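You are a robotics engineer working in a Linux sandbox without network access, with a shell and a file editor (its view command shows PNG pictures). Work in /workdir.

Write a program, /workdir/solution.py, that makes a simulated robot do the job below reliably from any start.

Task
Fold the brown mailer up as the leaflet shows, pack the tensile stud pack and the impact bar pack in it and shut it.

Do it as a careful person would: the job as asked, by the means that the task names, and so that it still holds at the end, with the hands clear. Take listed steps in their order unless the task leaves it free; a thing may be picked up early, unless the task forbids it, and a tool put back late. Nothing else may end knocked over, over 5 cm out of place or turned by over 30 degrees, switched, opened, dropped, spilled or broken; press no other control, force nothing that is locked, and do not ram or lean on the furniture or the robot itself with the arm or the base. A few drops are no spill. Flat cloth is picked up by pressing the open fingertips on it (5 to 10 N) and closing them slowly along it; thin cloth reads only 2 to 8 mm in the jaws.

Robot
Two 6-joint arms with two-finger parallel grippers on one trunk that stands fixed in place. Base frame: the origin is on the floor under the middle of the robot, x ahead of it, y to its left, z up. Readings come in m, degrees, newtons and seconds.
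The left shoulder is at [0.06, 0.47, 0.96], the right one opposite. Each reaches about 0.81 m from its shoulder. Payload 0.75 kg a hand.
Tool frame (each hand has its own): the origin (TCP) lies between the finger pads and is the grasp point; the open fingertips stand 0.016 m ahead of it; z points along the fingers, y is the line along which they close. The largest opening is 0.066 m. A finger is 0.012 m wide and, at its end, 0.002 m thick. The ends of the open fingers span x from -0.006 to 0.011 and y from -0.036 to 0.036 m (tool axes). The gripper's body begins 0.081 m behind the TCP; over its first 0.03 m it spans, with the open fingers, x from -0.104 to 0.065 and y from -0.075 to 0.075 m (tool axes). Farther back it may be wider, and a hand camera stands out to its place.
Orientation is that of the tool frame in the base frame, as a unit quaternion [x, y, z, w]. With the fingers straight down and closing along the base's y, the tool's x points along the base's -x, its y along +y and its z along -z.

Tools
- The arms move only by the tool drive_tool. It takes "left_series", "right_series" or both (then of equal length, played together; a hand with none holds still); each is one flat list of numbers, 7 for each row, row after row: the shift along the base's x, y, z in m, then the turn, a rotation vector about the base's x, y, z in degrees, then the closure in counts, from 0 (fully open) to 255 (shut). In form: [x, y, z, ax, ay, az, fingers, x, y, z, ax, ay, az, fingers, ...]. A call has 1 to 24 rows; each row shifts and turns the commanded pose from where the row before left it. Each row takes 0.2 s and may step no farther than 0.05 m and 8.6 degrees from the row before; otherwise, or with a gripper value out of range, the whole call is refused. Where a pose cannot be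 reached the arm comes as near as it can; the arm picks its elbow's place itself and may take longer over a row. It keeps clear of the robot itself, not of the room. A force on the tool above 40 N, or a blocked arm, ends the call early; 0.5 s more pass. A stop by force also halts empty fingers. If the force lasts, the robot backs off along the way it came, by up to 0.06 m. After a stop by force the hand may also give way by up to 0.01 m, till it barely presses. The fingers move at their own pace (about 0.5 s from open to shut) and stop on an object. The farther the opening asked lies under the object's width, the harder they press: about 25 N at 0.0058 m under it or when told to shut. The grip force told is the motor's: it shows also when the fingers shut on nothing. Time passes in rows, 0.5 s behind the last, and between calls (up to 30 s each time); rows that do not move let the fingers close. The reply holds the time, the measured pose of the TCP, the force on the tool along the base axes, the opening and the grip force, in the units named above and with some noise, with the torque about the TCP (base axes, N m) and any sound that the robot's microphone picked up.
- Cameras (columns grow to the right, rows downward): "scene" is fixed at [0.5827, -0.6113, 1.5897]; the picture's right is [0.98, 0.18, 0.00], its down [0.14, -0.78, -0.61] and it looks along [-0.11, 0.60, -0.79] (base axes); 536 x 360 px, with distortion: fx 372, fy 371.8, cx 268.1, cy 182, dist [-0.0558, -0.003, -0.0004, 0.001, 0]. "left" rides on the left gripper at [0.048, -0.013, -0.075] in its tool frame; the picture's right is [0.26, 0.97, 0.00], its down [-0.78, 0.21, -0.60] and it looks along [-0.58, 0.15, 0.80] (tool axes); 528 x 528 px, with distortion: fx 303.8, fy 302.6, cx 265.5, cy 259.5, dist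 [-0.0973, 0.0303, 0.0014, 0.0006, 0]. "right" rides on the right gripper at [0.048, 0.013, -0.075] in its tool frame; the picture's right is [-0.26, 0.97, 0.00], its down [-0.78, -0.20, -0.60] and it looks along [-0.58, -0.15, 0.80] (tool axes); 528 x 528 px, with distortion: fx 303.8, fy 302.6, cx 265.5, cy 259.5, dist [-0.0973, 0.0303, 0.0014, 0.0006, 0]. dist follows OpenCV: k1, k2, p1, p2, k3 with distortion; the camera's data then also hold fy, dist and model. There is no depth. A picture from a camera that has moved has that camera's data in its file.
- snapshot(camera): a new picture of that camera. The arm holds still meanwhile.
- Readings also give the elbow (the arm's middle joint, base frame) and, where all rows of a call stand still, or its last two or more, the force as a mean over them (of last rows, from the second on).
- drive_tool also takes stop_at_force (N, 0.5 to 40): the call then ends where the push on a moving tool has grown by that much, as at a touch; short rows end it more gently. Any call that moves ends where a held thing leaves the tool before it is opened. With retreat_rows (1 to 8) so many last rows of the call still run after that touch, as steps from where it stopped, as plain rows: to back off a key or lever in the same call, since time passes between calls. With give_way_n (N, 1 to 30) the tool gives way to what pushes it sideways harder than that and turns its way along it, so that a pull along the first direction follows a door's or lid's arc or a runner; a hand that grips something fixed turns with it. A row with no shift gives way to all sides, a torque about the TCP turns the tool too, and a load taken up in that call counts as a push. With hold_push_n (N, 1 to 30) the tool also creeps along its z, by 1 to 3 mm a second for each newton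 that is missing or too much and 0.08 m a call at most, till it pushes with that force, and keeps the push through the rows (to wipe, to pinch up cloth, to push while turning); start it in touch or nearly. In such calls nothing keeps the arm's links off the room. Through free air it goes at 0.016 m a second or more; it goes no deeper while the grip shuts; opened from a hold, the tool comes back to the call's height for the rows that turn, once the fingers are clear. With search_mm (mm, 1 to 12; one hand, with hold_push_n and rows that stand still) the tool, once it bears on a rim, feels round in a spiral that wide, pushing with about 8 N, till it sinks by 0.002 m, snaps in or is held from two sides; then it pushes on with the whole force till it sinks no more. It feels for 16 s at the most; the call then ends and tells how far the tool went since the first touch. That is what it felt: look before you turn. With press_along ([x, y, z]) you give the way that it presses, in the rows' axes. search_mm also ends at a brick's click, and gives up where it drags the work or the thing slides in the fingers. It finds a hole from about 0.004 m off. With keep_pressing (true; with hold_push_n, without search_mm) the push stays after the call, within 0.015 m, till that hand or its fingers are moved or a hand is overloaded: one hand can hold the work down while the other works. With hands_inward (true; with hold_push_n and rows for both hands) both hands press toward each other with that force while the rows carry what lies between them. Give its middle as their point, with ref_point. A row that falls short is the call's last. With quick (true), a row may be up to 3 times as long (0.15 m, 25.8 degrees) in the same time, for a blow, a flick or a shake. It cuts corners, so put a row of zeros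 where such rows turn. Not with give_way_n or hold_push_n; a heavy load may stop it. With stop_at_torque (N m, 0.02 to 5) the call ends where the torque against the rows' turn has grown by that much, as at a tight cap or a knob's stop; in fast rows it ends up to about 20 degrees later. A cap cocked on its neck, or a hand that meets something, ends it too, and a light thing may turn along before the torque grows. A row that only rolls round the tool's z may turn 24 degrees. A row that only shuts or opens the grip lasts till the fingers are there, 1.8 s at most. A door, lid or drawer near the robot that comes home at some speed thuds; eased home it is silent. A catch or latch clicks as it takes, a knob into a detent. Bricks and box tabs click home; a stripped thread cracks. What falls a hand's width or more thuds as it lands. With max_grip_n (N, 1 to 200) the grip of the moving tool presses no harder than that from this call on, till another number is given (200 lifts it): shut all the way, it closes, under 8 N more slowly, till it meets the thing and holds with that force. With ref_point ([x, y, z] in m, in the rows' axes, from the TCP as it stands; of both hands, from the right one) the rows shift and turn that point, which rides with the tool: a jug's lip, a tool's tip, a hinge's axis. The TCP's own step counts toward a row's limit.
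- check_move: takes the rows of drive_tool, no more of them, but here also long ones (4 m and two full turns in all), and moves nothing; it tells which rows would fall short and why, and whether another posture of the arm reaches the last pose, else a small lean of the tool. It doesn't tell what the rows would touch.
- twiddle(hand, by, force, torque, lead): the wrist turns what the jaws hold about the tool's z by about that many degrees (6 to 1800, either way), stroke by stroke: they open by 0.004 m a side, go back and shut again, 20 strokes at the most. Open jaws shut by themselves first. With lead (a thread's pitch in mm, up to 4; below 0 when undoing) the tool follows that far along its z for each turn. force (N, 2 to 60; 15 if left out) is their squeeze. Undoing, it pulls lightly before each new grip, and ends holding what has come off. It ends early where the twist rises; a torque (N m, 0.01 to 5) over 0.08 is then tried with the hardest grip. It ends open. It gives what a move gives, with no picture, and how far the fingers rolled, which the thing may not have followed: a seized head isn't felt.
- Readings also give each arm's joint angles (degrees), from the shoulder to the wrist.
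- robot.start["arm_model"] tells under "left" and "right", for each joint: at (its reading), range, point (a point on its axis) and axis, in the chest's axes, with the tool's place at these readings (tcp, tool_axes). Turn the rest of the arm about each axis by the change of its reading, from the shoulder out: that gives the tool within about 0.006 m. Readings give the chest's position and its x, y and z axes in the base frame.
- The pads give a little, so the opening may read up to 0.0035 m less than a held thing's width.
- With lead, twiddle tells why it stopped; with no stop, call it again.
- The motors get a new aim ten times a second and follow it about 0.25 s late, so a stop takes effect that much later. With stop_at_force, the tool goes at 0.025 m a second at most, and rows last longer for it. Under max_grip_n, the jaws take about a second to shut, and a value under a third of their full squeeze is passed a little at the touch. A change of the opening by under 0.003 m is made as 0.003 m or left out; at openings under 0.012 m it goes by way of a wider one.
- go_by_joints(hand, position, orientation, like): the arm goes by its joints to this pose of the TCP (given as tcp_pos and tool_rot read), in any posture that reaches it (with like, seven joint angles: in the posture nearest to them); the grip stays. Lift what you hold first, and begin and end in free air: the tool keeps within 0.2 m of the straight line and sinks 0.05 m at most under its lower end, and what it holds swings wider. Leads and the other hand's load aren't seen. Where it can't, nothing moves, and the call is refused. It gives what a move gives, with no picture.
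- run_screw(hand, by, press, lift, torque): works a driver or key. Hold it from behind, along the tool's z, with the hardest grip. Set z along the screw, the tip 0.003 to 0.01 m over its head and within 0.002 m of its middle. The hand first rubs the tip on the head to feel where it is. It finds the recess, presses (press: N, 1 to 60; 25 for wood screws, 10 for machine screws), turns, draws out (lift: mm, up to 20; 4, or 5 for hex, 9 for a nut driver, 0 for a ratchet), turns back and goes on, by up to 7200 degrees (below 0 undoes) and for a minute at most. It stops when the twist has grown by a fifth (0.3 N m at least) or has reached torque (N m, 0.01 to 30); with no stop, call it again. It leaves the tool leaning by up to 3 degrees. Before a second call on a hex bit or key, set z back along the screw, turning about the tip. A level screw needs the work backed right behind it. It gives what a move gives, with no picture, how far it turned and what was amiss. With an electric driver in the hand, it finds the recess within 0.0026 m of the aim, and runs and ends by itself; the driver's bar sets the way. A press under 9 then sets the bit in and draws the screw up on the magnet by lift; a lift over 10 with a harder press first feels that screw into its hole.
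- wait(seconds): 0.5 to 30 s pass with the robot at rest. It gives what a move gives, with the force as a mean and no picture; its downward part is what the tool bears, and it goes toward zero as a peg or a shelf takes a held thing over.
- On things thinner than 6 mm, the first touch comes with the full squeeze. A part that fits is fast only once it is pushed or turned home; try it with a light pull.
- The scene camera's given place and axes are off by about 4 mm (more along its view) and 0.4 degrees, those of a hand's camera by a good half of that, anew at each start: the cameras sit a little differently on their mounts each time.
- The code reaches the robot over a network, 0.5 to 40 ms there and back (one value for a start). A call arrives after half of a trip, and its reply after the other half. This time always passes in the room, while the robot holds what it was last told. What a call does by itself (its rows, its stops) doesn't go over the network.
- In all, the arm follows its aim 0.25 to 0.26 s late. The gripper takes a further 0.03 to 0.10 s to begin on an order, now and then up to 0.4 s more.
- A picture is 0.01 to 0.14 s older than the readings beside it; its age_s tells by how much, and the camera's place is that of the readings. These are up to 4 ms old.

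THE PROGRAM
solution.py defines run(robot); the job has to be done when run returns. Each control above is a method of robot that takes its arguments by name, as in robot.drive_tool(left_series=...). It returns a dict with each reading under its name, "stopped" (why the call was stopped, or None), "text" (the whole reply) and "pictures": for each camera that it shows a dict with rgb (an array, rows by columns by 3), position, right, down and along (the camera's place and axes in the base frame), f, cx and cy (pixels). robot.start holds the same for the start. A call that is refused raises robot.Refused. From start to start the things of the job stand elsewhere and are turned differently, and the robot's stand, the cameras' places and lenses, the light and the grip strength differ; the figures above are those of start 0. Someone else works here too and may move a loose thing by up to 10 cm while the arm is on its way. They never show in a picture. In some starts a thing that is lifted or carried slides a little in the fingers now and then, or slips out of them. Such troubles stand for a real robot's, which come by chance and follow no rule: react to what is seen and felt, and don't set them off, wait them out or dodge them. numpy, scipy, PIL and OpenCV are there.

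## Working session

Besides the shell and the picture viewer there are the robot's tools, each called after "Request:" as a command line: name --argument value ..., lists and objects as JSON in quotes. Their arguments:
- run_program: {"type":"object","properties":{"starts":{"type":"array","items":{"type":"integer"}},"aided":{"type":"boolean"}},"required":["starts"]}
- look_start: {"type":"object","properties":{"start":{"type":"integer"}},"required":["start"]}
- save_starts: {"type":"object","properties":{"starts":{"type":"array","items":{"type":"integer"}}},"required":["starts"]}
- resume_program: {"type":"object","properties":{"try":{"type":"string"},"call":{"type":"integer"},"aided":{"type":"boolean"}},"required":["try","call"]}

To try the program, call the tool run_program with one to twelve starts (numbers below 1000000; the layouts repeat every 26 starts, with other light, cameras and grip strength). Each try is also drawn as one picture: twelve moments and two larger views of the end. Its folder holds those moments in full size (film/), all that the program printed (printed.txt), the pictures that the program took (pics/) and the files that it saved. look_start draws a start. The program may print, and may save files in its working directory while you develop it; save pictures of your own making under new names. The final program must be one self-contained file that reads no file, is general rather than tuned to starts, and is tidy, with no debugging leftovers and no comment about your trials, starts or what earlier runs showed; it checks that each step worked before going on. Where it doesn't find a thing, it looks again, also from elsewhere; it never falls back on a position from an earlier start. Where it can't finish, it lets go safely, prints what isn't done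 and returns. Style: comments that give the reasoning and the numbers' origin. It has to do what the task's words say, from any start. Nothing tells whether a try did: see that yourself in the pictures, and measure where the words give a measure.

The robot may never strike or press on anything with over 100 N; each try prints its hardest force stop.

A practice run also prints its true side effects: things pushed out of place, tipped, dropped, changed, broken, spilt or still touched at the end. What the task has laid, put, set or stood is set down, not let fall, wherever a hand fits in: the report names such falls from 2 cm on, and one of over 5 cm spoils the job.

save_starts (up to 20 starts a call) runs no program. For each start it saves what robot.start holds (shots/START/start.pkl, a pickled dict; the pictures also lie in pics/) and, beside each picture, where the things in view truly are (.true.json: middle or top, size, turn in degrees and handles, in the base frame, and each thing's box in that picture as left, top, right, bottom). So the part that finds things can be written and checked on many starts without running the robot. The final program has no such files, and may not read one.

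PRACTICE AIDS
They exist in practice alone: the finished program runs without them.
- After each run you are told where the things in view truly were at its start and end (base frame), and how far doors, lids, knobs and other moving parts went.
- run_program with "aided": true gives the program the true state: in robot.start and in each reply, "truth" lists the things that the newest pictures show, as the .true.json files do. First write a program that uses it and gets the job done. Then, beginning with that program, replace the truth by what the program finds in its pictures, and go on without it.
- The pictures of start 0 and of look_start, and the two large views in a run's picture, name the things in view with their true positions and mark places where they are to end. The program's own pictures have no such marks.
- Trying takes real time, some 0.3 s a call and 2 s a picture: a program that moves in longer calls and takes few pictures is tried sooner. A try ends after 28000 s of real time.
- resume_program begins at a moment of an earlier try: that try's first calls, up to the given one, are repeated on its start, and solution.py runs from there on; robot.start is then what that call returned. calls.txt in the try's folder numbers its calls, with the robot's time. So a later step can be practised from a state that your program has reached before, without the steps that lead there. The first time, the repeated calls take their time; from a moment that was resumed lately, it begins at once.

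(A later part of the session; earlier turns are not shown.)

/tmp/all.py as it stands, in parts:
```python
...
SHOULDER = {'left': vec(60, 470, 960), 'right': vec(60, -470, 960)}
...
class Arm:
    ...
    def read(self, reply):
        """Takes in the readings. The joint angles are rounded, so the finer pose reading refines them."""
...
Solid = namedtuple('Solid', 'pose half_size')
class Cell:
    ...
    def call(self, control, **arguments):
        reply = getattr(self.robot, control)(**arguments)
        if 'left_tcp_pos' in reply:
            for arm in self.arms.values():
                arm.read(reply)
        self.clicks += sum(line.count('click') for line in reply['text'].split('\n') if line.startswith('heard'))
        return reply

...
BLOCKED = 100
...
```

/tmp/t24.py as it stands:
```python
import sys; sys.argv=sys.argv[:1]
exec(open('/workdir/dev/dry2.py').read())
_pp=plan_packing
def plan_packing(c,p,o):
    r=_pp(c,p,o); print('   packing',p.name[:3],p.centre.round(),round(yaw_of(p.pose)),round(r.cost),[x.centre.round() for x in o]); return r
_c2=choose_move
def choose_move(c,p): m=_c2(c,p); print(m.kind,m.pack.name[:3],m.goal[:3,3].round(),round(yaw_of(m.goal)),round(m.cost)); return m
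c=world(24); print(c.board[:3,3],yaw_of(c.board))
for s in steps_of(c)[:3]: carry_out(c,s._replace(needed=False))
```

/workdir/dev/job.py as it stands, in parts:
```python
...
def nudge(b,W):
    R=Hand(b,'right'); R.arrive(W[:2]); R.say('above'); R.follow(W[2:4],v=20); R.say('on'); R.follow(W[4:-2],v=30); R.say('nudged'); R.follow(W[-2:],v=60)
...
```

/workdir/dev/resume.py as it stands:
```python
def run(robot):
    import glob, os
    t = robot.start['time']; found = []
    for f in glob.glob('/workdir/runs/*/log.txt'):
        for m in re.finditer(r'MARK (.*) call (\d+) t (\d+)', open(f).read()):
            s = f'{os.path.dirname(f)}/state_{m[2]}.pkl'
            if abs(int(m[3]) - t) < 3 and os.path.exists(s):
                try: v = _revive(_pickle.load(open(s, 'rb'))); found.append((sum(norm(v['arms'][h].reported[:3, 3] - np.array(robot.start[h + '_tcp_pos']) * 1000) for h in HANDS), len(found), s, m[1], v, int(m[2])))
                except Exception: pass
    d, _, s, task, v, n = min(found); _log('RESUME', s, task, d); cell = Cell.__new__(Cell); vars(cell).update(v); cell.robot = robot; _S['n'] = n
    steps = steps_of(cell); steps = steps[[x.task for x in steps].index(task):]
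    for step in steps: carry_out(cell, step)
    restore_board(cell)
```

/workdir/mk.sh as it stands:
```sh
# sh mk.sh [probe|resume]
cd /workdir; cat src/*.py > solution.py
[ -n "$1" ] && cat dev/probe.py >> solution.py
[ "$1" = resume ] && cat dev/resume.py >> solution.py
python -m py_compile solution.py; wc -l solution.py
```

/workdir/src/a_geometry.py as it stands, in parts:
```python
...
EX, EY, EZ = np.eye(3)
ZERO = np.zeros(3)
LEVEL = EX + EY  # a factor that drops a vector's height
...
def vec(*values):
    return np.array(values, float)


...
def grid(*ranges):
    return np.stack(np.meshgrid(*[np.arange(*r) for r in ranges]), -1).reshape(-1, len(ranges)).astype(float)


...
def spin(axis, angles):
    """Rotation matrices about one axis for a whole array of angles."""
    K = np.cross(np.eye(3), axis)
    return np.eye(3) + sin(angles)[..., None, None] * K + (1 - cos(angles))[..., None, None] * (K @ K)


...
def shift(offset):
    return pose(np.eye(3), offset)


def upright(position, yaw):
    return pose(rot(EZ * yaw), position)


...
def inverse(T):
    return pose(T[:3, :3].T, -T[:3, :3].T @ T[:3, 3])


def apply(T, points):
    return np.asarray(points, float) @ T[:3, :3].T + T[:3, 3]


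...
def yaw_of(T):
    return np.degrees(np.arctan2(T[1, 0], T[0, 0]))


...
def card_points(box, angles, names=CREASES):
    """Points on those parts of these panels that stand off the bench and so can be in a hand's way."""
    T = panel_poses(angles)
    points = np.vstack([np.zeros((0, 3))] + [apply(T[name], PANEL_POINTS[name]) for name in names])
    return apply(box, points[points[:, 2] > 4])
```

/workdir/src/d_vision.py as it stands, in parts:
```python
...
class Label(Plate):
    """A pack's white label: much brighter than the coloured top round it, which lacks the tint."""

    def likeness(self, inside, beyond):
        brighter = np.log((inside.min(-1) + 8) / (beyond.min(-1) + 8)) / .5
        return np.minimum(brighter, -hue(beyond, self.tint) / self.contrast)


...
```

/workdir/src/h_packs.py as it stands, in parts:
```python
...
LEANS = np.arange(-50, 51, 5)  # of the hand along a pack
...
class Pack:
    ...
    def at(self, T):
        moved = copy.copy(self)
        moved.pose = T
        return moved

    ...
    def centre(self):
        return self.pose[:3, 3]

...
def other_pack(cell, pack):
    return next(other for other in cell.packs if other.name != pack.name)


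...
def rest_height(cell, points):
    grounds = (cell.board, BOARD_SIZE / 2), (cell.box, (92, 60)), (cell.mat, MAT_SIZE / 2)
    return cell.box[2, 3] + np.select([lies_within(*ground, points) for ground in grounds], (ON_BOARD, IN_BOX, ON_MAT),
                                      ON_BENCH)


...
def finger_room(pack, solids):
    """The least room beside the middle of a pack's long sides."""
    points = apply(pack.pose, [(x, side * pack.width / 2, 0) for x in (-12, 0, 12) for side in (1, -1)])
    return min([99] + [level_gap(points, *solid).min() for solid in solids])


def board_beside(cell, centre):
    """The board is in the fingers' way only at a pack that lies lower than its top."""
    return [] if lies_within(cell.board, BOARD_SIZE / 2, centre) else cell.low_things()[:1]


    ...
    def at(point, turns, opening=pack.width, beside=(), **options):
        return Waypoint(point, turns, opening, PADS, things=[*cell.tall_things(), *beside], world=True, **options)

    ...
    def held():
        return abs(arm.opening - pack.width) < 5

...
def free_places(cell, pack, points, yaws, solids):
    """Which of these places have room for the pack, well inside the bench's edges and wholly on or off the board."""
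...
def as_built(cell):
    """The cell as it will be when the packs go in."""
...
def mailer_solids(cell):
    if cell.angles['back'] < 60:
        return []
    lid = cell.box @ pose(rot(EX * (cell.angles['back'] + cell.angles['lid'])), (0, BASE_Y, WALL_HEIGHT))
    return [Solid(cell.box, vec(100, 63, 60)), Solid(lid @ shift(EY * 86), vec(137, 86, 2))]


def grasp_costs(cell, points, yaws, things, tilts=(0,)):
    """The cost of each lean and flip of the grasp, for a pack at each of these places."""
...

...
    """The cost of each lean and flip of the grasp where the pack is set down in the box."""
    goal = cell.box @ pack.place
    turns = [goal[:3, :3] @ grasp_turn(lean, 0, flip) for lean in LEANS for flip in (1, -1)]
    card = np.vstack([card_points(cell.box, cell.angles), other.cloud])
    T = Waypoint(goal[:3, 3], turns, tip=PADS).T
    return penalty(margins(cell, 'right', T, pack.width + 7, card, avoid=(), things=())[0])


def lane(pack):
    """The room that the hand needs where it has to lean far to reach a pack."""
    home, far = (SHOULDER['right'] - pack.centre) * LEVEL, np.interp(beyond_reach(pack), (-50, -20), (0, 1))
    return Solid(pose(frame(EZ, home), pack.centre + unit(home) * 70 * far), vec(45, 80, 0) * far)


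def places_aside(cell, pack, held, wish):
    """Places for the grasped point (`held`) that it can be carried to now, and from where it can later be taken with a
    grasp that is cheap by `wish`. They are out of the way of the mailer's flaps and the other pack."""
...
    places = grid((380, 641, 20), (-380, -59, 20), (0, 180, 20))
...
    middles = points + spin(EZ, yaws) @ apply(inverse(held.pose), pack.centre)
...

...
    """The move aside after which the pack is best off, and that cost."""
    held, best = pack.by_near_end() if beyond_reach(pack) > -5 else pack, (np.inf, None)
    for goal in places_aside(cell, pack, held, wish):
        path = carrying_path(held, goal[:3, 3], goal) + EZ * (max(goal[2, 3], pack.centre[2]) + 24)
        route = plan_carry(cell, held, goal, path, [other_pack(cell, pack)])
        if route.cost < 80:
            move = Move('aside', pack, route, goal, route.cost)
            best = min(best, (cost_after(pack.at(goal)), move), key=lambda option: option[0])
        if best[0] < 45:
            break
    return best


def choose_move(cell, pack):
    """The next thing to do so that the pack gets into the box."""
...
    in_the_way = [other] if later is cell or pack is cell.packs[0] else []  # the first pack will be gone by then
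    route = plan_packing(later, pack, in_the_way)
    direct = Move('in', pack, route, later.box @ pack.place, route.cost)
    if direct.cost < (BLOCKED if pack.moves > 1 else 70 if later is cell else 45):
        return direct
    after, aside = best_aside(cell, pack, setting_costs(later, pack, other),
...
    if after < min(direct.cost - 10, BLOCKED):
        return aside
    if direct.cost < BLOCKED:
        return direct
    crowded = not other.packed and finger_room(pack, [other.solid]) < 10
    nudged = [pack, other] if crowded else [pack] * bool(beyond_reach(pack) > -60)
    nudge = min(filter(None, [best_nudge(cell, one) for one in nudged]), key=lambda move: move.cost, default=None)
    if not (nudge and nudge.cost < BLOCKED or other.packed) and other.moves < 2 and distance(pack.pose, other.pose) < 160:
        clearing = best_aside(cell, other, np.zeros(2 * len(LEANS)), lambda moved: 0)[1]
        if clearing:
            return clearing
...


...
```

```bash
cd /workdir; python - <<'EOF'
import re
p='src/d_vision.py'; s=open(p).read()
s=s.replace('''lacks the tint."""

    def likeness''','''lacks the tint."""

    def __init__(self, T, size, tint):
        super().__init__(T, size, tint, .3, height=8.5)

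    def likeness''')
open(p,'w').write(s)
p='src/h_packs.py'; s=open(p).read()
a=s.index('def places_aside'); b=s.index('def best_aside')
s=s[:a]+'''def with_finger_room(pack):
    return Solid(pack.pose, pack.size / 2 + (8, 22, 0))


def spare_places(cell, pack, offset, solids):
    """Places (points, yaws) for the point of a pack that lies `offset` from its middle, out of the way of these solids
    and of the mailer's flaps now and later; and the cost of each grasp there once the mailer is built."""
    later, places = as_built(cell), grid((380, 641, 20), (-380, -59, 20), (0, 180, 20))
    places = places[norm(places[:, :2] - SHOULDER['right'][:2], axis=1) < 640]
    points, yaws = places * LEVEL, places[:, 2]
    points[:, 2] = rest_height(cell, points)
    flaps = [(cell.box, vec(125, 85, 0))] if later is cell else [(cell.box, vec(245, 145, 0)), (later.box, vec(255, 95, 0))]
    solids = [*solids, *flaps, (later.box @ shift(EY * 130), vec(150, 110, 0))]
    free = np.all([free_places(cell, pack, points + spin(EZ, yaws) @ offset * sign, yaws, solids) for sign in (1, -1)], 0)
    for i in np.flatnonzero(free):
        free[i] = finger_room(pack.at(upright(points[i], yaws[i])), board_beside(cell, points[i])) > 22
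    costs = [grasp_costs(cell, points[some], yaws[some], mailer_solids(later))
             for some in np.array_split(np.flatnonzero(free), free.sum() // 150 + 1) if len(some)]
    return points[free], yaws[free], np.vstack([np.zeros((0, 2 * len(LEANS))), *costs])


def joint_cost(there, elsewhere):
    """The cost of the best grasp that serves at both ends. Half a turn of the pack reverses the order of the grasps."""
    return np.minimum((there + elsewhere).min(1), (there + elsewhere[::-1]).min(1))


def places_aside(cell, pack, held):
    """The best places that the pack can be carried to now by the point `held`, and from there into the box later."""
    later, other = as_built(cell), other_pack(cell, pack)

    def onward(costs, one):
        setting = setting_costs(later, one)
        return np.minimum(joint_cost(costs, setting - setting.min()), 40)

    points, yaws, there = spare_places(cell, pack, apply(inverse(pack.pose), held.centre),
                                       [with_finger_room(other), lane(other)])
    here = grasp_costs(cell, held.centre[None], vec(yaw_of(held.pose)), mailer_solids(cell), (-8, -4, 0, 4, 8))[0]
    total = joint_cost(there, here) + onward(there, pack) + norm(points - held.centre, axis=1) / 60
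    if not (other.handy or other.packed):  # the bench is small, so a good place has to be left for the other pack
        *left_over, costs = spare_places(cell, other, ZERO, [])
        costs = onward(costs, other)
        for i, place in enumerate(zip(points, yaws)):
            total[i] += costs[free_places(cell, other, *left_over, [with_finger_room(pack.at(upright(*place)))])].min(
                initial=40)
    for _ in range(6):
        if total.min(initial=np.inf) < 150:
            i = total.argmin()
            yield upright(points[i], yaws[i])
            total[i] = np.inf
            total += 3 * (yaws == yaws[i])


'''+s[b:]
s=s.replace("def best_aside(cell, pack, wish, cost_after):","def best_aside(cell, pack, cost_after):").replace("places_aside(cell, pack, held, wish)","places_aside(cell, pack, held)")
s=s.replace("""best_aside(cell, pack, setting_costs(later, pack, other),
                              lambda moved: plan_packing(later, moved, in_the_way).cost)""","best_aside(cell, pack, lambda moved: plan_packing(later, moved, in_the_way).cost)")
s=s.replace("best_aside(cell, other, np.zeros(2 * len(LEANS)), lambda moved: 0)","best_aside(cell, other, lambda moved: 0)")
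s=s.replace("def setting_costs(cell, pack, other):","def setting_costs(cell, pack):").replace("card_points(cell.box, cell.angles), other.cloud])","card_points(cell.box, cell.angles), other_pack(cell, pack).cloud])")
s=s.replace("""    return nudge if nudge and nudge.cost < 2 * BLOCKED else aside or direct""","""    return nudge if nudge and nudge.cost < 2 * BLOCKED else aside if aside and pack.moves < 3 else direct""")
open(p,'w').write(s)
EOF
export OMP_NUM_THREADS=1; python /tmp/t24.py | head -30; (ONLY=ready python dev/dry2.py $(seq 26 51) > /tmp/dry2/a.txt 2>&1 &  ONLY=ready python dev/dry2.py $(seq 52 77) > /tmp/dry2/b.txt 2>&1; wait); cat /tmp/dry2/a.txt /tmp/dry2/b.txt
```

```text
[545.40298929 -17.62763766 748.        ] 153.0
   packing imp [547. -72. 756.] -26 1431 []
   packing imp [ 560. -200.  746.] 140 26 []
aside imp [ 560. -200.  746.] 140 8
   packing imp [ 571. -211.  746.] -40 24 []
in imp [362.  19. 751.] 5 24
   packing ten [590.  14. 756.] -26 3286 [array([ 571., -211.,  746.])]
nudge ten [586. -46. 756.] 19 62
   packing ten [586. -46. 756.] 19 1367 [array([ 571., -211.,  746.])]
   packing ten [ 580. -120.  756.] 20 815 [array([ 571., -211.,  746.])]
   packing ten [ 580. -120.  756.] 0 812 [array([ 571., -211.,  746.])]
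nudge ten [593. -61. 756.] 31 3
   packing ten [593. -61. 756.] 31 1037 [array([ 571., -211.,  746.])]
   packing ten [ 580. -120.  756.] 20 815 [array([ 571., -211.,  746.])]
   packing ten [ 580. -120.  756.] 0 812 [array([ 571., -211.,  746.])]
aside imp [ 560. -200.  746.] 140 1
   packing ten [593. -61. 756.] 31 1037 [array([ 560., -200.,  746.])]
   packing ten [ 620. -240.  746.] 60 41 [array([ 560., -200.,  746.])]
aside ten [ 620. -240.  746.] 60 5
   packing ten [ 620. -240.  746.] 60 41 [array([ 560., -200.,  746.])]
in ten [373.  51. 751.] -85 41
26 ok 1 in-t33 aside-i6 in-i4
27 ok 4 aside-t1 in-t35 nudge-i24 aside-i12 in-i20
28 ok 2 in-t34 nudge-i15 aside-i9 in-i11
29 ok 4 aside-t13 in-t34 nudge-i52 aside-i3 in-i27
30 ok 1 in-i9 aside-t11 in-t34
31 ok 5 push_board:110 room19 aside-i0 in-i8 aside-t9 in-t33
32 ok 3 aside-i7 in-i32 aside-t8 in-t40
33 ok 2 aside-t1 in-t31 aside-i39 in-i8
34 ok 1 in-t28 nudge-i35 in-i20
35 ok 1 in-i15 aside-t47 in-t32
36 ok 1 in-t31 aside-i15 in-i4
37 ok 9 nudge-i3 aside-i0 in-i45 nudge-t61 aside-t5 aside-t0 in-t45
38 ok 2 in-i27 aside-t14 in-t33
39 ok 2 room18 in-i8 aside-t1 in-t32
40 ok 4 aside-i3 in-i8 aside-t3 in-t36
41 ok 0 in-t28 in-i12
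42 ok 5 room4 aside-t2 in-t44 nudge-i20 aside-i2 in-i13
43 ok 8 aside-i3 in-i10 aside-t17 in-t58
44 ok 4 push_board:82 room2 aside-i1 in-i12 aside-t2 in-t28
45 ok 0 in-t31 in-i24
46 ok 5 aside-t0 in-t35 nudge-i6 aside-i1 in-i9
47 ok 3 aside-i5 in-i13 aside-t13 in-t36
48 ok 8 in-i18 nudge-t69 aside-i10 nudge-t15 aside-t2 in-t40
49 ok 2 in-t35 aside-i6 in-i3
50 ok 9 room13 aside-i6 in-i25 nudge-t53 nudge-t3 aside-i2 aside-t10 in-t44
51 ok 4 aside-t17 in-t35 nudge-i66 aside-i3 in-i43
52 ok 1 in-t35 aside-i11 in-i16
53 ok 3 aside-t0 in-t35 nudge-i14 aside-i8 in-i21
54 ok 2 in-t34 nudge-i15 aside-i9 in-i10
55 ok 4 aside-t10 in-t43 nudge-i43 aside-i3 in-i19
56 ok 1 in-i6 aside-t6 in-t32
57 ok 5 push_board:121 room20 aside-i0 in-i8 aside-t11 in-t35
58 ok 3 aside-i5 in-i11 aside-t7 in-t29
59 ok 4 aside-t1 in-t31 aside-i12 in-i23
60 ok 1 in-t28 nudge-i31 in-i17
61 ok 1 in-i14 aside-t45 in-t36
62 ok 1 in-t30 aside-i13 in-i5
63 ok 5 nudge-i3 aside-i0 in-i26 nudge-t72 aside-t4 in-t31
64 ok 2 in-i27 aside-t5 in-t28
65 ok 2 room13 in-i8 aside-t1 in-t32
66 ok 4 aside-i4 in-i8 aside-t8 in-t32
67 ok 0 in-t28 in-i13
68 ok 4 room6 aside-t4 in-t44 nudge-i31 aside-i4 in-i26
69 ok 7 aside-i3 in-i10 aside-t18 in-t58
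70 ok 5 push_board:80 room-0 aside-i1 in-i12 aside-t1 in-t28
71 ok 2 in-t31 aside-i1 in-i11
72 ok 2 in-t33 nudge-i5 aside-i7 in-i11
73 ok 3 aside-i5 in-i36 aside-t13 in-t36
74 ok 7 in-i17 nudge-t69 aside-i9 nudge-t15 aside-t1 in-t31
75 ok 2 in-t33 aside-i5 in-i3
76 ok 15 room5 aside-i7 in-i22 nudge-t61 nudge-t3 aside-t3 aside-i1 aside-t1 aside-t1 in-t812 FAIL(the tensile stud pack cannot be reached ['fetch', 'need']) in-t812 FAIL(the tensile stud pack cannot be reached ['fetch', 'need'])
77 ok 6 aside-t21 aside-t1 in-t35 nudge-i73 aside-i4 in-i27
```

```bash
cd /workdir; python - <<'EOF'
p='src/h_packs.py'; s=open(p).read()
s=s.replace('''def with_finger_room(pack):
    return Solid(pack.pose, pack.size / 2 + (8, 22, 0))
''','''def with_finger_room(pack, longer=0.):
    return Solid(pack.pose, pack.size / 2 + (8 + longer, 22, 0))
''')
s=s.replace('''    points, yaws, there = spare_places(cell, pack, apply(inverse(pack.pose), held.centre),
                                       [with_finger_room(other), lane(other)])
''','''    offset = apply(inverse(pack.pose), held.centre)
    points, yaws, there = spare_places(cell, pack, offset, [with_finger_room(other), lane(other)])
''')
s=s.replace('''            total[i] += costs[free_places(cell, other, *left_over, [with_finger_room(pack.at(upright(*place)))])].min(
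                initial=40)
''','''            taken = with_finger_room(pack.at(upright(*place)), norm(offset) + 5)
            total[i] += costs[free_places(cell, other, *left_over, [taken])].min(initial=40)
''')
s=s.replace("grid((380, 641, 20), (-380, -59, 20), (0, 180, 20))","grid((380, 671, 15), (-380, -59, 15), (0, 180, 20))").replace("SHOULDER['right'][:2], axis=1) < 640]","SHOULDER['right'][:2], axis=1) < 650]")
open(p,'w').write(s)
EOF
export OMP_NUM_THREADS=1;  (ONLY=ready python dev/dry2.py 24 50 76 102 128 11 37 63 > /tmp/dry2/a.txt 2>&1 &  ONLY=ready python dev/dry2.py 154 180 206 22 48 74 16 42 25 17 > /tmp/dry2/b.txt 2>&1; wait); cat /tmp/dry2/a.txt /tmp/dry2/b.txt; sh mk.sh probe
```

```text
24 ok 16 room15 aside-i8 in-i22 nudge-t62 nudge-t3 aside-t3 aside-i1 aside-t2 in-t42
50 ok 12 room13 aside-i8 in-i34 nudge-t53 nudge-t3 aside-i1 aside-t3 in-t41
76 ok 14 room5 aside-i8 in-i22 nudge-t61 nudge-t3 aside-t3 aside-i1 aside-t4 in-t33
102 ok 17 room9 aside-i14 in-i36 nudge-t69 nudge-t3 nudge-t89 aside-i1 aside-t1 in-t41
128 ok 5 room14 aside-i7 in-i40 nudge-t48 aside-t5 in-t39
11 ok 8 nudge-i3 aside-i1 in-i9 nudge-t64 aside-t3 in-t37
37 ok 8 nudge-i3 aside-i1 in-i12 nudge-t61 aside-t3 in-t32
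63 ok 8 nudge-i3 aside-i1 in-i9 nudge-t72 aside-t4 in-t37
154 ok 13 room14 aside-i9 in-i34 nudge-t56 nudge-t3 aside-i1 aside-t4 in-t41
180 ok 5 room13 aside-i10 in-i32 nudge-t52 aside-t6 in-t42
206 ok 12 room13 aside-i9 in-i34 nudge-t57 nudge-t3 aside-i0 aside-t4 in-t41
22 ok 6 in-i17 nudge-t48 nudge-t73 aside-t14 in-t33
48 ok 8 in-i18 nudge-t69 aside-i11 nudge-t15 aside-t1 in-t32
74 ok 8 in-i17 nudge-t69 aside-i10 nudge-t15 aside-t1 in-t32
16 ok 7 room-1 aside-t19 in-t36 nudge-i67 aside-i5 in-i11
42 ok 7 room4 aside-t2 in-t31 nudge-i17 aside-i1 in-i44
25 ok 7 aside-t26 aside-t2 in-t36 nudge-i75 aside-i4 in-i18
17 ok 5 aside-i3 in-i10 aside-t13 in-t42
3500 solution.py
```

Request:
run_program --starts '[162,163,164,165]' --aided true

```text
start 162: the program ran to its end; ended at 2071 s after 1068 calls; force stops 2, the hardest at 40 N; side effects: none; picture: runs/111_start162/film.png
truly, at the start (base frame, m): brown mailer middle [0.348, 0.091, 0.741], turned -61.0 degrees; tensile stud pack middle [0.665, -0.106, 0.756], turned -123.0 degrees; brown mailer inside top [0.351, 0.093, 0.743], turned -61.0 degrees; impact bar pack middle [0.584, -0.054, 0.756], turned -123.0 degrees; brown mailer right front ear middle [0.329, -0.06, 0.741], turned to -0.0 degrees (shut 90.0, open 0.0); brown mailer left back ear middle [0.367, 0.241, 0.741], turned to 0.0 degrees (shut 90.0, open 0.0); brown mailer left outer wall middle [0.286, 0.203, 0.741], turned to 0.0 degrees (shut 90.0, open 0.0); brown mailer back wall middle [0.428, 0.135, 0.741], turned to -0.0 degrees (shut 90.0, open 0.0); brown mailer left wall top middle [0.27, 0.231, 0.741], turned to 0.0 degrees (shut 90.0, open 0.0); brown mailer right inner wall middle [0.441, -0.078, 0.741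], turned to 0.0 degrees (shut 90.0, open 0.0); brown mailer left lid wing middle [0.454, 0.274, 0.741], turned to 0.0 degrees (shut 90.0, open 0.0); brown mailer right wall top middle [0.426, -0.05, 0.741], turned to 0.0 degrees (shut 90.0, open 0.0); brown mailer right outer wall middle [0.41, -0.021, 0.741], turned to 0.0 degrees (shut 90.0, open 0.0); brown mailer left inner wall middle [0.254, 0.26, 0.741], turned to 0.0 degrees (shut 90.0, open 0.0); brown mailer lid middle [0.506, 0.178, 0.741], turned to -0.0 degrees (shut 90.0, open 0.0); brown mailer left front ear middle [0.21, 0.154, 0.741], turned to -0.0 degrees (shut 90.0, open 0.0)
truly, at the end (base frame, m): impact bar pack middle [0.365, 0.024, 0.751], turned -166.0 degrees; brown mailer right wall top middle [0.394, -0.026, 0.8], turned to 92.9 degrees (shut 90.0, open 0.0); brown mailer left wall top middle [0.344, 0.158, 0.801], turned to 80.4 degrees (shut 90.0, open 0.0); brown mailer right lid wing middle [0.39, -0.019, 0.782], turned to 88.7 degrees (shut 90.0, open 0.0); brown mailer right outer wall middle [0.395, -0.029, 0.771], turned to 89.5 degrees (shut 90.0, open 0.0); brown mailer left lid wing middle [0.344, 0.15, 0.782], turned to 88.8 degrees (shut 90.0, open 0.0); brown mailer left outer wall middle [0.343, 0.161, 0.771], turned to 89.6 degrees (shut 90.0, open 0.0); brown mailer left inner wall middle [0.345, 0.154, 0.773], turned to 98.9 degrees (shut 90.0, open 0.0); brown mailer tuck flap middle [0.312, 0.051, 0.781], turned to 93.7 degrees (shut 90.0, open 0.0); brown mailer front wall middle [0.309, 0.05, 0.771], turned to 89.3 degrees (shut 90.0, open 0.0); brown mailer lid middle [0.369, 0.066, 0.804], turned to 85.6 degrees (shut 90.0, open 0.0); mailer leaflet middle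 [0.648, 0.442, 0.873], turned -62.0 degrees; brown mailer back wall middle [0.428, 0.082, 0.771], turned to 91.3 degrees (shut 90.0, open 0.0); dispatch board middle [0.624, -0.08, 0.744], turned -123.0 degrees
truly, parts that move: brown mailer right front ear turns from 90 (shut) to 0 (open) degrees: -0 at the start, -16.3 to 152 on the way, 89.5 at the end; brown mailer left back ear turns from 90 (shut) to 0 (open) degrees: 0 at the start, -21.6 to 155.8 on the way, 89.6 at the end; brown mailer left outer wall turns from 90 (shut) to 0 (open) degrees: 0 at the start, 0 to 90.4 on the way, 89.6 at the end; brown mailer back wall turns from 90 (shut) to 0 (open) degrees: -0 at the start, -0 to 144 on the way, 91.3 at the end; brown mailer left wall top turns from 90 (shut) to 0 (open) degrees: 0 at the start, -0.1 to 98.2 on the way, 80.4 at the end; brown mailer right inner wall turns from 90 (shut) to 0 (open) degrees: 0 at the start, -0.1 to 110.5 on the way, 86.4 at the end; brown mailer left lid wing turns from 90 (shut) to 0 (open) degrees: 0 at the start, -0.1 to 92.3 on the way, 88.8 at the end; brown mailer right wall top turns from 90 (shut) to 0 (open) degrees: 0 at the start, -0.1 to 98.1 on the way, 92.9 at the end
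Stopped: the card does not stay. Not done: shut the lid.

start 163: the program ran to its end; ended at 1617 s after 821 calls; force stops 0; side effects: none; picture: runs/111_start163/film.png
truly, at the start (base frame, m): brown mailer middle [0.298, 0.138, 0.741], turned -23.0 degrees; tensile stud pack middle [0.596, -0.137, 0.756], turned -166.0 degrees; brown mailer inside top [0.299, 0.142, 0.743], turned -23.0 degrees; impact bar pack middle [0.573, -0.044, 0.756], turned -166.0 degrees; brown mailer back wall middle [0.333, 0.222, 0.741], turned to -0.0 degrees (shut 90.0, open 0.0); brown mailer right back ear middle [0.445, 0.173, 0.741], turned to 0.0 degrees (shut 90.0, open 0.0); brown mailer lid middle [0.368, 0.304, 0.741], turned to -0.0 degrees (shut 90.0, open 0.0); brown mailer right outer wall middle [0.416, 0.088, 0.741], turned to 0.0 degrees (shut 90.0, open 0.0); brown mailer right lid wing middle [0.469, 0.263, 0.741], turned to 0.0 degrees (shut 90.0, open 0.0); brown mailer right wall top middle [0.446, 0.075, 0.741], turned to 0.0 degrees (shut 90.0, open 0.0); brown mailer right inner wall middle [0.476, 0.063, 0.741], turned to 0.0 degrees (shut 90.0, open 0.0); brown mailer left back ear middle [0.22, 0.268, 0.741], turned to 0.0 degrees (shut 90.0, open 0.0); brown mailer right front ear middle [0.375, 0.008, 0.741], turned to -0.0 degrees (shut 90.0, open 0.0); brown mailer front wall middle [0.262, 0.054, 0.741], turned to 0.0 degrees (shut 90.0, open 0.0); brown mailer left lid wing middle [0.268, 0.348, 0.741], turned to 0.0 degrees (shut 90.0, open 0.0); brown mailer tuck flap middle [0.401, 0.383, 0.741], turned to -0.0 degrees (shut 90.0, open 0.0)
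truly, at the end (base frame, m): brown mailer left wall top middle [0.335, 0.14, 0.801], turned to 80.3 degrees (shut 90.0, open 0.0); brown mailer left outer wall middle [0.335, 0.143, 0.771], turned to 89.6 degrees (shut 90.0, open 0.0); brown mailer left lid wing middle [0.336, 0.132, 0.776], turned to 89.0 degrees (shut 90.0, open 0.0); brown mailer left inner wall middle [0.336, 0.136, 0.773], turned to 98.9 degrees (shut 90.0, open 0.0); brown mailer lid middle [0.352, 0.046, 0.798], turned to 91.0 degrees (shut 90.0, open 0.0); brown mailer right wall top middle [0.369, -0.047, 0.8], turned to 93.5 degrees (shut 90.0, open 0.0); brown mailer back wall middle [0.412, 0.057, 0.771], turned to 91.2 degrees (shut 90.0, open 0.0); brown mailer right outer wall middle [0.369, -0.051, 0.771], turned to 89.5 degrees (shut 90.0, open 0.0); mailer leaflet middle [0.57, 0.499, 0.873], turned -34.0 degrees; brown mailer right lid wing middle [0.367, -0.04, 0.776], turned to 88.9 degrees (shut 90.0, open 0.0); brown mailer right inner wall middle [0.368, -0.044, 0.771], turned to 85.8 degrees (shut 90.0, open 0.0); brown mailer tuck flap middle [0.294, 0.036, 0.77], turned to 88.6 degrees (shut 90.0, open 0.0); brown mailer front wall middle [0.291, 0.035, 0.771], turned to 89.2 degrees (shut 90.0, open 0.0); dispatch board middle [0.585, -0.09, 0.744], turned -166.0 degrees
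truly, parts that move: brown mailer back wall turns from 90 (shut) to 0 (open) degrees: -0 at the start, -0 to 146.2 on the way, 91.2 at the end; brown mailer right back ear turns from 90 (shut) to 0 (open) degrees: 0 at the start, -11.6 to 150.2 on the way, 89.6 at the end; brown mailer lid turns from 90 (shut) to 0 (open) degrees: -0 at the start, -46.6 to 91 on the way, 91 at the end; brown mailer right outer wall turns from 90 (shut) to 0 (open) degrees: 0 at the start, 0 to 91.8 on the way, 89.5 at the end; brown mailer right lid wing turns from 90 (shut) to 0 (open) degrees: 0 at the start, 0 to 93.2 on the way, 88.9 at the end; brown mailer right wall top turns from 90 (shut) to 0 (open) degrees: 0 at the start, 0 to 98.1 on the way, 93.5 at the end; brown mailer right inner wall turns from 90 (shut) to 0 (open) degrees: 0 at the start, 0 to 109.6 on the way, 85.8 at the end; brown mailer left back ear turns from 90 (shut) to 0 (open) degrees: 0 at the start, -26.6 to 153.7 on the way, 89.6 at the end
The mailer is folded, packed and shut.

start 164: the program ran to its end; ended at 1520 s after 788 calls; force stops 0; side effects: impact bar pack was let fall 2 cm into its place; picture: runs/111_start164/film.png
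truly, at the start (base frame, m): brown mailer middle [0.317, 0.075, 0.741], turned -27.0 degrees; tensile stud pack middle [0.583, -0.206, 0.756], turned 89.0 degrees; brown mailer inside top [0.319, 0.079, 0.743], turned -27.0 degrees; impact bar pack middle [0.679, -0.208, 0.756], turned 89.0 degrees; brown mailer back wall middle [0.359, 0.156, 0.741], turned to -0.0 degrees (shut 90.0, open 0.0); brown mailer right back ear middle [0.467, 0.099, 0.741], turned to 0.0 degrees (shut 90.0, open 0.0); brown mailer left back ear middle [0.25, 0.211, 0.741], turned to 0.0 degrees (shut 90.0, open 0.0); brown mailer front wall middle [0.275, -0.005, 0.741], turned to 0.0 degrees (shut 90.0, open 0.0); brown mailer right outer wall middle [0.431, 0.017, 0.741], turned to 0.0 degrees (shut 90.0, open 0.0); brown mailer left outer wall middle [0.203, 0.134, 0.741], turned to 0.0 degrees (shut 90.0, open 0.0); brown mailer lid middle [0.4, 0.236, 0.741], turned to -0.0 degrees (shut 90.0, open 0.0); brown mailer right wall top middle [0.46, 0.001, 0.741], turned to 0.0 degrees (shut 90.0, open 0.0); brown mailer left wall top middle [0.174, 0.149, 0.741], turned to 0.0 degrees (shut 90.0, open 0.0); brown mailer right lid wing middle [0.497, 0.187, 0.741], turned to 0.0 degrees (shut 90.0, open 0.0); brown mailer left lid wing middle [0.304, 0.287, 0.741], turned to 0.0 degrees (shut 90.0, open 0.0); brown mailer right front ear middle [0.384, -0.061, 0.741], turned to -0.0 degrees (shut 90.0, open 0.0)
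truly, at the end (base frame, m): brown mailer middle [0.37, 0.062, 0.741], turned -84.0 degrees; tensile stud pack middle [0.41, 0.033, 0.751], turned 94.0 degrees; brown mailer inside top [0.374, 0.062, 0.743], turned -84.0 degrees; impact bar pack middle [0.354, -0.022, 0.767], turned 6.0 degrees; brown mailer left lid wing middle [0.442, 0.18, 0.857], turned to 1.2 degrees (shut 90.0, open 0.0); brown mailer right lid wing middle [0.467, -0.037, 0.857], turned to -0.0 degrees (shut 90.0, open 0.0); brown mailer tuck flap middle [0.487, 0.075, 0.935], turned to -0.3 degrees (shut 90.0, open 0.0); brown mailer right wall top middle [0.38, -0.033, 0.8], turned to 93.5 degrees (shut 90.0, open 0.0); brown mailer left wall top middle [0.359, 0.157, 0.801], turned to 79.6 degrees (shut 90.0, open 0.0); brown mailer right outer wall middle [0.381, -0.036, 0.771], turned to 89.6 degrees (shut 90.0, open 0.0); brown mailer right front ear middle [0.346, -0.036, 0.77], turned to 89.5 degrees (shut 90.0, open 0.0); brown mailer right inner wall middle [0.38, -0.029, 0.771], turned to 86.5 degrees (shut 90.0, open 0.0); brown mailer right back ear middle [0.415, -0.029, 0.77], turned to 89.5 degrees (shut 90.0, open 0.0); brown mailer lid middle [0.454, 0.071, 0.856], turned to -21.7 degrees (shut 90.0, open 0.0); brown mailer left outer wall middle [0.359, 0.16, 0.771], turned to 89.6 degrees (shut 90.0, open 0.0); brown mailer left inner wall middle [0.36, 0.153, 0.773], turned to 99.6 degrees (shut 90.0, open 0.0)
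truly, parts that move: brown mailer back wall turns from 90 (shut) to 0 (open) degrees: -0 at the start, -0 to 146.2 on the way, 89.4 at the end; brown mailer right back ear turns from 90 (shut) to 0 (open) degrees: 0 at the start, -27.3 to 150.6 on the way, 89.5 at the end; brown mailer left back ear turns from 90 (shut) to 0 (open) degrees: 0 at the start, -27.3 to 153.9 on the way, 89.5 at the end; brown mailer front wall turns from 90 (shut) to 0 (open) degrees: 0 at the start, 0 to 144 on the way, 89.8 at the end; brown mailer right outer wall turns from 90 (shut) to 0 (open) degrees: 0 at the start, 0 to 90.4 on the way, 89.6 at the end; brown mailer left outer wall turns from 90 (shut) to 0 (open) degrees: 0 at the start, 0 to 90.5 on the way, 89.6 at the end; brown mailer lid turns from 90 (shut) to 0 (open) degrees: -0 at the start, -44.5 to 14 on the way, -21.7 at the end; brown mailer right wall top turns from 90 (shut) to 0 (open) degrees: 0 at the start, 0 to 98.7 on the way, 93.5 at the end
Stopped: the impact bar pack was not found. Not done: pack the impact bar pack; fold the wings in; tuck the flap in; shut the lid.

start 165: the program ran to its end; ended at 1781 s after 866 calls; force stops 0; side effects: none; picture: runs/111_start165/film.png
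truly, at the start (base frame, m): brown mailer middle [0.37, 0.032, 0.741], turned -33.0 degrees; tensile stud pack middle [0.682, -0.182, 0.756], turned -24.0 degrees; brown mailer inside top [0.372, 0.035, 0.743], turned -33.0 degrees; impact bar pack middle [0.644, -0.27, 0.756], turned -24.0 degrees; brown mailer left back ear middle [0.316, 0.174, 0.741], turned to 0.0 degrees (shut 90.0, open 0.0); brown mailer left outer wall middle [0.263, 0.101, 0.741], turned to 0.0 degrees (shut 90.0, open 0.0); brown mailer back wall middle [0.42, 0.108, 0.741], turned to -0.0 degrees (shut 90.0, open 0.0); brown mailer left wall top middle [0.235, 0.119, 0.741], turned to 0.0 degrees (shut 90.0, open 0.0); brown mailer left inner wall middle [0.208, 0.137, 0.741], turned to 0.0 degrees (shut 90.0, open 0.0); brown mailer left lid wing middle [0.377, 0.244, 0.741], turned to 0.0 degrees (shut 90.0, open 0.0); brown mailer left front ear middle [0.219, 0.023, 0.741], turned to -0.0 degrees (shut 90.0, open 0.0); brown mailer right front ear middle [0.424, -0.11, 0.741], turned to -0.0 degrees (shut 90.0, open 0.0); brown mailer lid middle [0.468, 0.183, 0.741], turned to 0.0 degrees (shut 90.0, open 0.0); brown mailer front wall middle [0.321, -0.044, 0.741], turned to 0.0 degrees (shut 90.0, open 0.0); brown mailer right back ear middle [0.522, 0.041, 0.741], turned to 0.0 degrees (shut 90.0, open 0.0); brown mailer right outer wall middle [0.478, -0.038, 0.741], turned to 0.0 degrees (shut 90.0, open 0.0)
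truly, at the end (base frame, m): tensile stud pack middle [0.433, -0.106, 0.748], turned 95.0 degrees; impact bar pack middle [0.371, -0.087, 0.748], turned 14.0 degrees; brown mailer left wall top middle [0.309, 0.127, 0.801], turned to 79.9 degrees (shut 90.0, open 0.0); brown mailer left outer wall middle [0.308, 0.13, 0.771], turned to 89.6 degrees (shut 90.0, open 0.0); brown mailer left lid wing middle [0.311, 0.119, 0.776], turned to 89.0 degrees (shut 90.0, open 0.0); brown mailer left inner wall middle [0.31, 0.123, 0.773], turned to 99.3 degrees (shut 90.0, open 0.0); brown mailer right wall top middle [0.358, -0.057, 0.801], turned to 80.1 degrees (shut 90.0, open 0.0); brown mailer right outer wall middle [0.359, -0.06, 0.771], turned to 89.6 degrees (shut 90.0, open 0.0); brown mailer right inner wall middle [0.357, -0.053, 0.773], turned to 99.1 degrees (shut 90.0, open 0.0); brown mailer right lid wing middle [0.356, -0.049, 0.776], turned to 89.0 degrees (shut 90.0, open 0.0); brown mailer lid middle [0.334, 0.035, 0.798], turned to 91.0 degrees (shut 90.0, open 0.0); brown mailer back wall middle [0.392, 0.051, 0.771], turned to 91.2 degrees (shut 90.0, open 0.0); brown mailer front wall middle [0.274, 0.019, 0.771], turned to 89.2 degrees (shut 90.0, open 0.0); dispatch board middle [0.663, -0.226, 0.744], turned -24.0 degrees
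truly, parts that move: brown mailer left back ear turns from 90 (shut) to 0 (open) degrees: 0 at the start, -28.1 to 151.8 on the way, 89.6 at the end; brown mailer left outer wall turns from 90 (shut) to 0 (open) degrees: 0 at the start, 0 to 90.3 on the way, 89.6 at the end; brown mailer back wall turns from 90 (shut) to 0 (open) degrees: -0 at the start, -0 to 147.1 on the way, 91.2 at the end; brown mailer left wall top turns from 90 (shut) to 0 (open) degrees: 0 at the start, -0.1 to 98.1 on the way, 79.9 at the end; brown mailer left inner wall turns from 90 (shut) to 0 (open) degrees: 0 at the start, -0.1 to 107.3 on the way, 99.3 at the end; brown mailer left lid wing turns from 90 (shut) to 0 (open) degrees: 0 at the start, 0 to 91.8 on the way, 89 at the end; brown mailer left front ear turns from 90 (shut) to 0 (open) degrees: -0 at the start, -22.3 to 155.7 on the way, 89.6 at the end; brown mailer right front ear turns from 90 (shut) to 0 (open) degrees: -0 at the start, -22.3 to 149.5 on the way, 89.5 at the end
The mailer is folded, packed and shut.
```

```bash
cd /workdir; cat > rep.sh <<'EOF'
# sh rep.sh N : summary of the last N tries
cd /workdir; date
for d in $(ls -td runs/* | head -$1 | sort); do echo "## $d $(tail -2 $d/printed.txt)"; [ -f $d/log.txt ] || continue; grep -A22 CRASH $d/log.txt | grep -v '\^\^\|~~'
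awk '/^=====/{n=$0; sub(/^===== /,"",n); sub(/ call.*/,"",n); c[n]++; if(c[n]>1) print "  again:",$0} /^FAILED|^SKIPPED/{print "  "$0} /^move/{m=m" "$2"-"substr($3,1,1)$4} /^  !!/{ if($0!~/click/ && $0!~/held thing/) print substr($0,1,150)} END{print "  moves:"m}' $d/log.txt | cut -c1-220; grep -A1 "  look" $d/log.txt | tail -2 | grep "look\|TRUE" | cut -c1-330; done
EOF
sh rep.sh 4
```

```text
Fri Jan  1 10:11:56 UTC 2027
## runs/111_start162 Stopped: the card does not stay. Not done: shut the lid.
  !! 21 None left hand out of reach, approached as far as the arm can: row 1 (row 1: the arm would meet the robot's body; short by 0.001 m and 5.0 deg
  FAILED 136 the tensile stud pack is not where it was seen ['action:3484', 'fetch:3099', 'carry:2781']
  again: ===== bring the tensile stud pack within reach call 146 t 277
  !! 220 stopped in row 2 (left hand): the force on the tool passed its limit at 40 N (the readings are from after the stop); the commanded pose is no
  FAILED 220 stopped in row 2 (left hand): the force on the tool passed its limit at 40 N (the readings are from after the stop) ['action:3484', 'loosen_front:2066', 'repeat_until:53', 'pry_front:2062', 'pry:1814', 'move
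  again: ===== loosen the front wall call 232 t 414
  FAILED 295 the front wall stays flat ['action:3484', 'loosen_front:2066', 'repeat_until:54', 'need:37']
  again: ===== loosen the front wall call 324 t 555
  !! 846 stopped in row 2 (right hand): the force on the tool passed its limit at 40 N (the readings are from after the stop); the commanded pose is n
  FAILED 849 stopped in row 2 (right hand): the force on the tool passed its limit at 40 N (the readings are from after the stop) ['action:3484', 'fetch:3099', 'carry:2815', 'move:1005', 'move:666', 'drive:595', 'after_s
  again: ===== pack the impact bar pack call 880 t 1614
  again: ===== shut the lid call 1018 t 1937
  again: ===== shut the lid call 1034 t 1980
  again: ===== shut the lid call 1048 t 2023
  moves: aside-i7 in-i13 aside-t8 aside-t8 in-t32 in-t38 in-i10 in-i8
  look 1064 box [370.4  66.5 -74.4] front=89 back=92 lid=85 tuck=87 lfe=90 lbe=90 low=89 lwt=81 liw=99 lw=89 rfe=90 rbe=90 row=90 rwt=81 riw=99 rw=86
      TRUE [369.  66.] -75.0 tilt 0 right front ear=90 left back ear=90 left outer wall=90 back wall=91 right inner wall=86 right wall top=93 left wall top=80 right outer wall=90 left lid wing=89 left inner wall=99 lid=86 left front ear=90 front wall=89 tuck flap=94 right lid wing=89 right back ear=90
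## runs/111_start163 The mailer is folded, packed and shut.
  moves: aside-t1 in-t32 aside-i31 in-i8 in-t29 in-i7
  look 818 box [348.6  47.5 -79.7] front=89 back=91 lid=90 tuck=89 lfe=90 lbe=90 low=89 lwt=80 liw=99 lw=91 rfe=90 rbe=90 row=89 rwt=81 riw=99 rw=90
      TRUE [352.  46.] -80.0 tilt 0 back wall=91 right back ear=90 lid=91 right outer wall=90 right lid wing=89 right wall top=94 right front ear=90 left back ear=90 right inner wall=86 front wall=89 left lid wing=89 tuck flap=89 left outer wall=90 left wall top=80 left inner wall=99 left front ear=90
## runs/111_start164 Stopped: the impact bar pack was not found. Not done: pack the impact bar pack; fold the wings in; tuck the flap in; shut the lid.
  !! 592 None right hand out of reach, approached as far as the arm can: row 1 (row 1: the arm can't take that pose from this posture; short by 0.0 m 
  FAILED 650 stopped in row 5 (right hand): the held thing left the tool ['action:3484', 'fetch:3099', 'carry:2814', 'move:1005', 'move:666', 'drive:595', 'after_stop:618']
  again: ===== pack the impact bar pack call 680 t 1309
  FAILED 706 the impact bar pack was not found ['action:3484', 'fetch:3081', 'see_pack:3466', 'see_pack:2693']
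  again: ===== pack the impact bar pack call 716 t 1385
  FAILED 740 the impact bar pack was not found ['action:3484', 'fetch:3081', 'see_pack:3466', 'see_pack:2693']
  again: ===== pack the impact bar pack call 750 t 1450
  FAILED 774 the impact bar pack was not found ['action:3484', 'fetch:3081', 'see_pack:3466', 'see_pack:2693']
  moves: in-t28 nudge-i37 aside-i36 in-i7 in-t22 in-i6
  look 784 box [365.9  61.8 -83.6] front=90 back=89 lid=-21 lfe=90 lbe=90 low=89 lwt=80 liw=99 rfe=90 rbe=90 row=89 rwt=80 riw=99
      TRUE [370.  62.] -84.0 tilt 0 back wall=89 left back ear=90 right back ear=90 front wall=90 left outer wall=90 right outer wall=90 lid=-22 left wall top=80 right wall top=94 left front ear=90 left inner wall=100 right front ear=90 right inner wall=86
## runs/111_start165 The mailer is folded, packed and shut.
  FAILED 631 the right arm cannot reach there ['action:3484', 'fold_wings:3196', 'move:660', 'row_to_pose:460', 'need:37']
  FAILED 650 the mailer has moved ['position:2567', 'tow_mailer:2536', 'close_in:2547', 'glance:1522', 'need:37']
  again: ===== fold the wings in call 676 t 1328
  again: ===== fold the wings in call 736 t 1470
  !! 784 None right hand out of reach, approached as far as the arm can: row 4 (row 4: the arm would meet the robot's body; short by 0.005 m and 4.0 d
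  FAILED 784 a row fell short: the arm would meet the robot's body ['action:3484', 'tuck_in:3280', 'arrive:1055', 'travel:1038', 'drive:595', 'after_shortfall:642']
  again: ===== tuck the flap in call 795 t 1609
  moves: in-i17 nudge-t9 aside-t27 in-t33 in-t37 in-i18
  look 863 box [336.9  32.2 -75.2] front=89 back=92 lid=87 tuck=89 lfe=90 lbe=90 low=88 lwt=80 liw=99 lw=89 rfe=90 rbe=90 row=89 rwt=81 riw=99 rw=86
      TRUE [334.  35.] -75.0 tilt 0 left back ear=90 left outer wall=90 left wall top=80 back wall=91 left inner wall=99 left lid wing=89 right front ear=90 left front ear=90 lid=91 front wall=89 right back ear=90 right outer wall=90 tuck flap=89 right lid wing=89 right wall top=80 right inner wall=99
```

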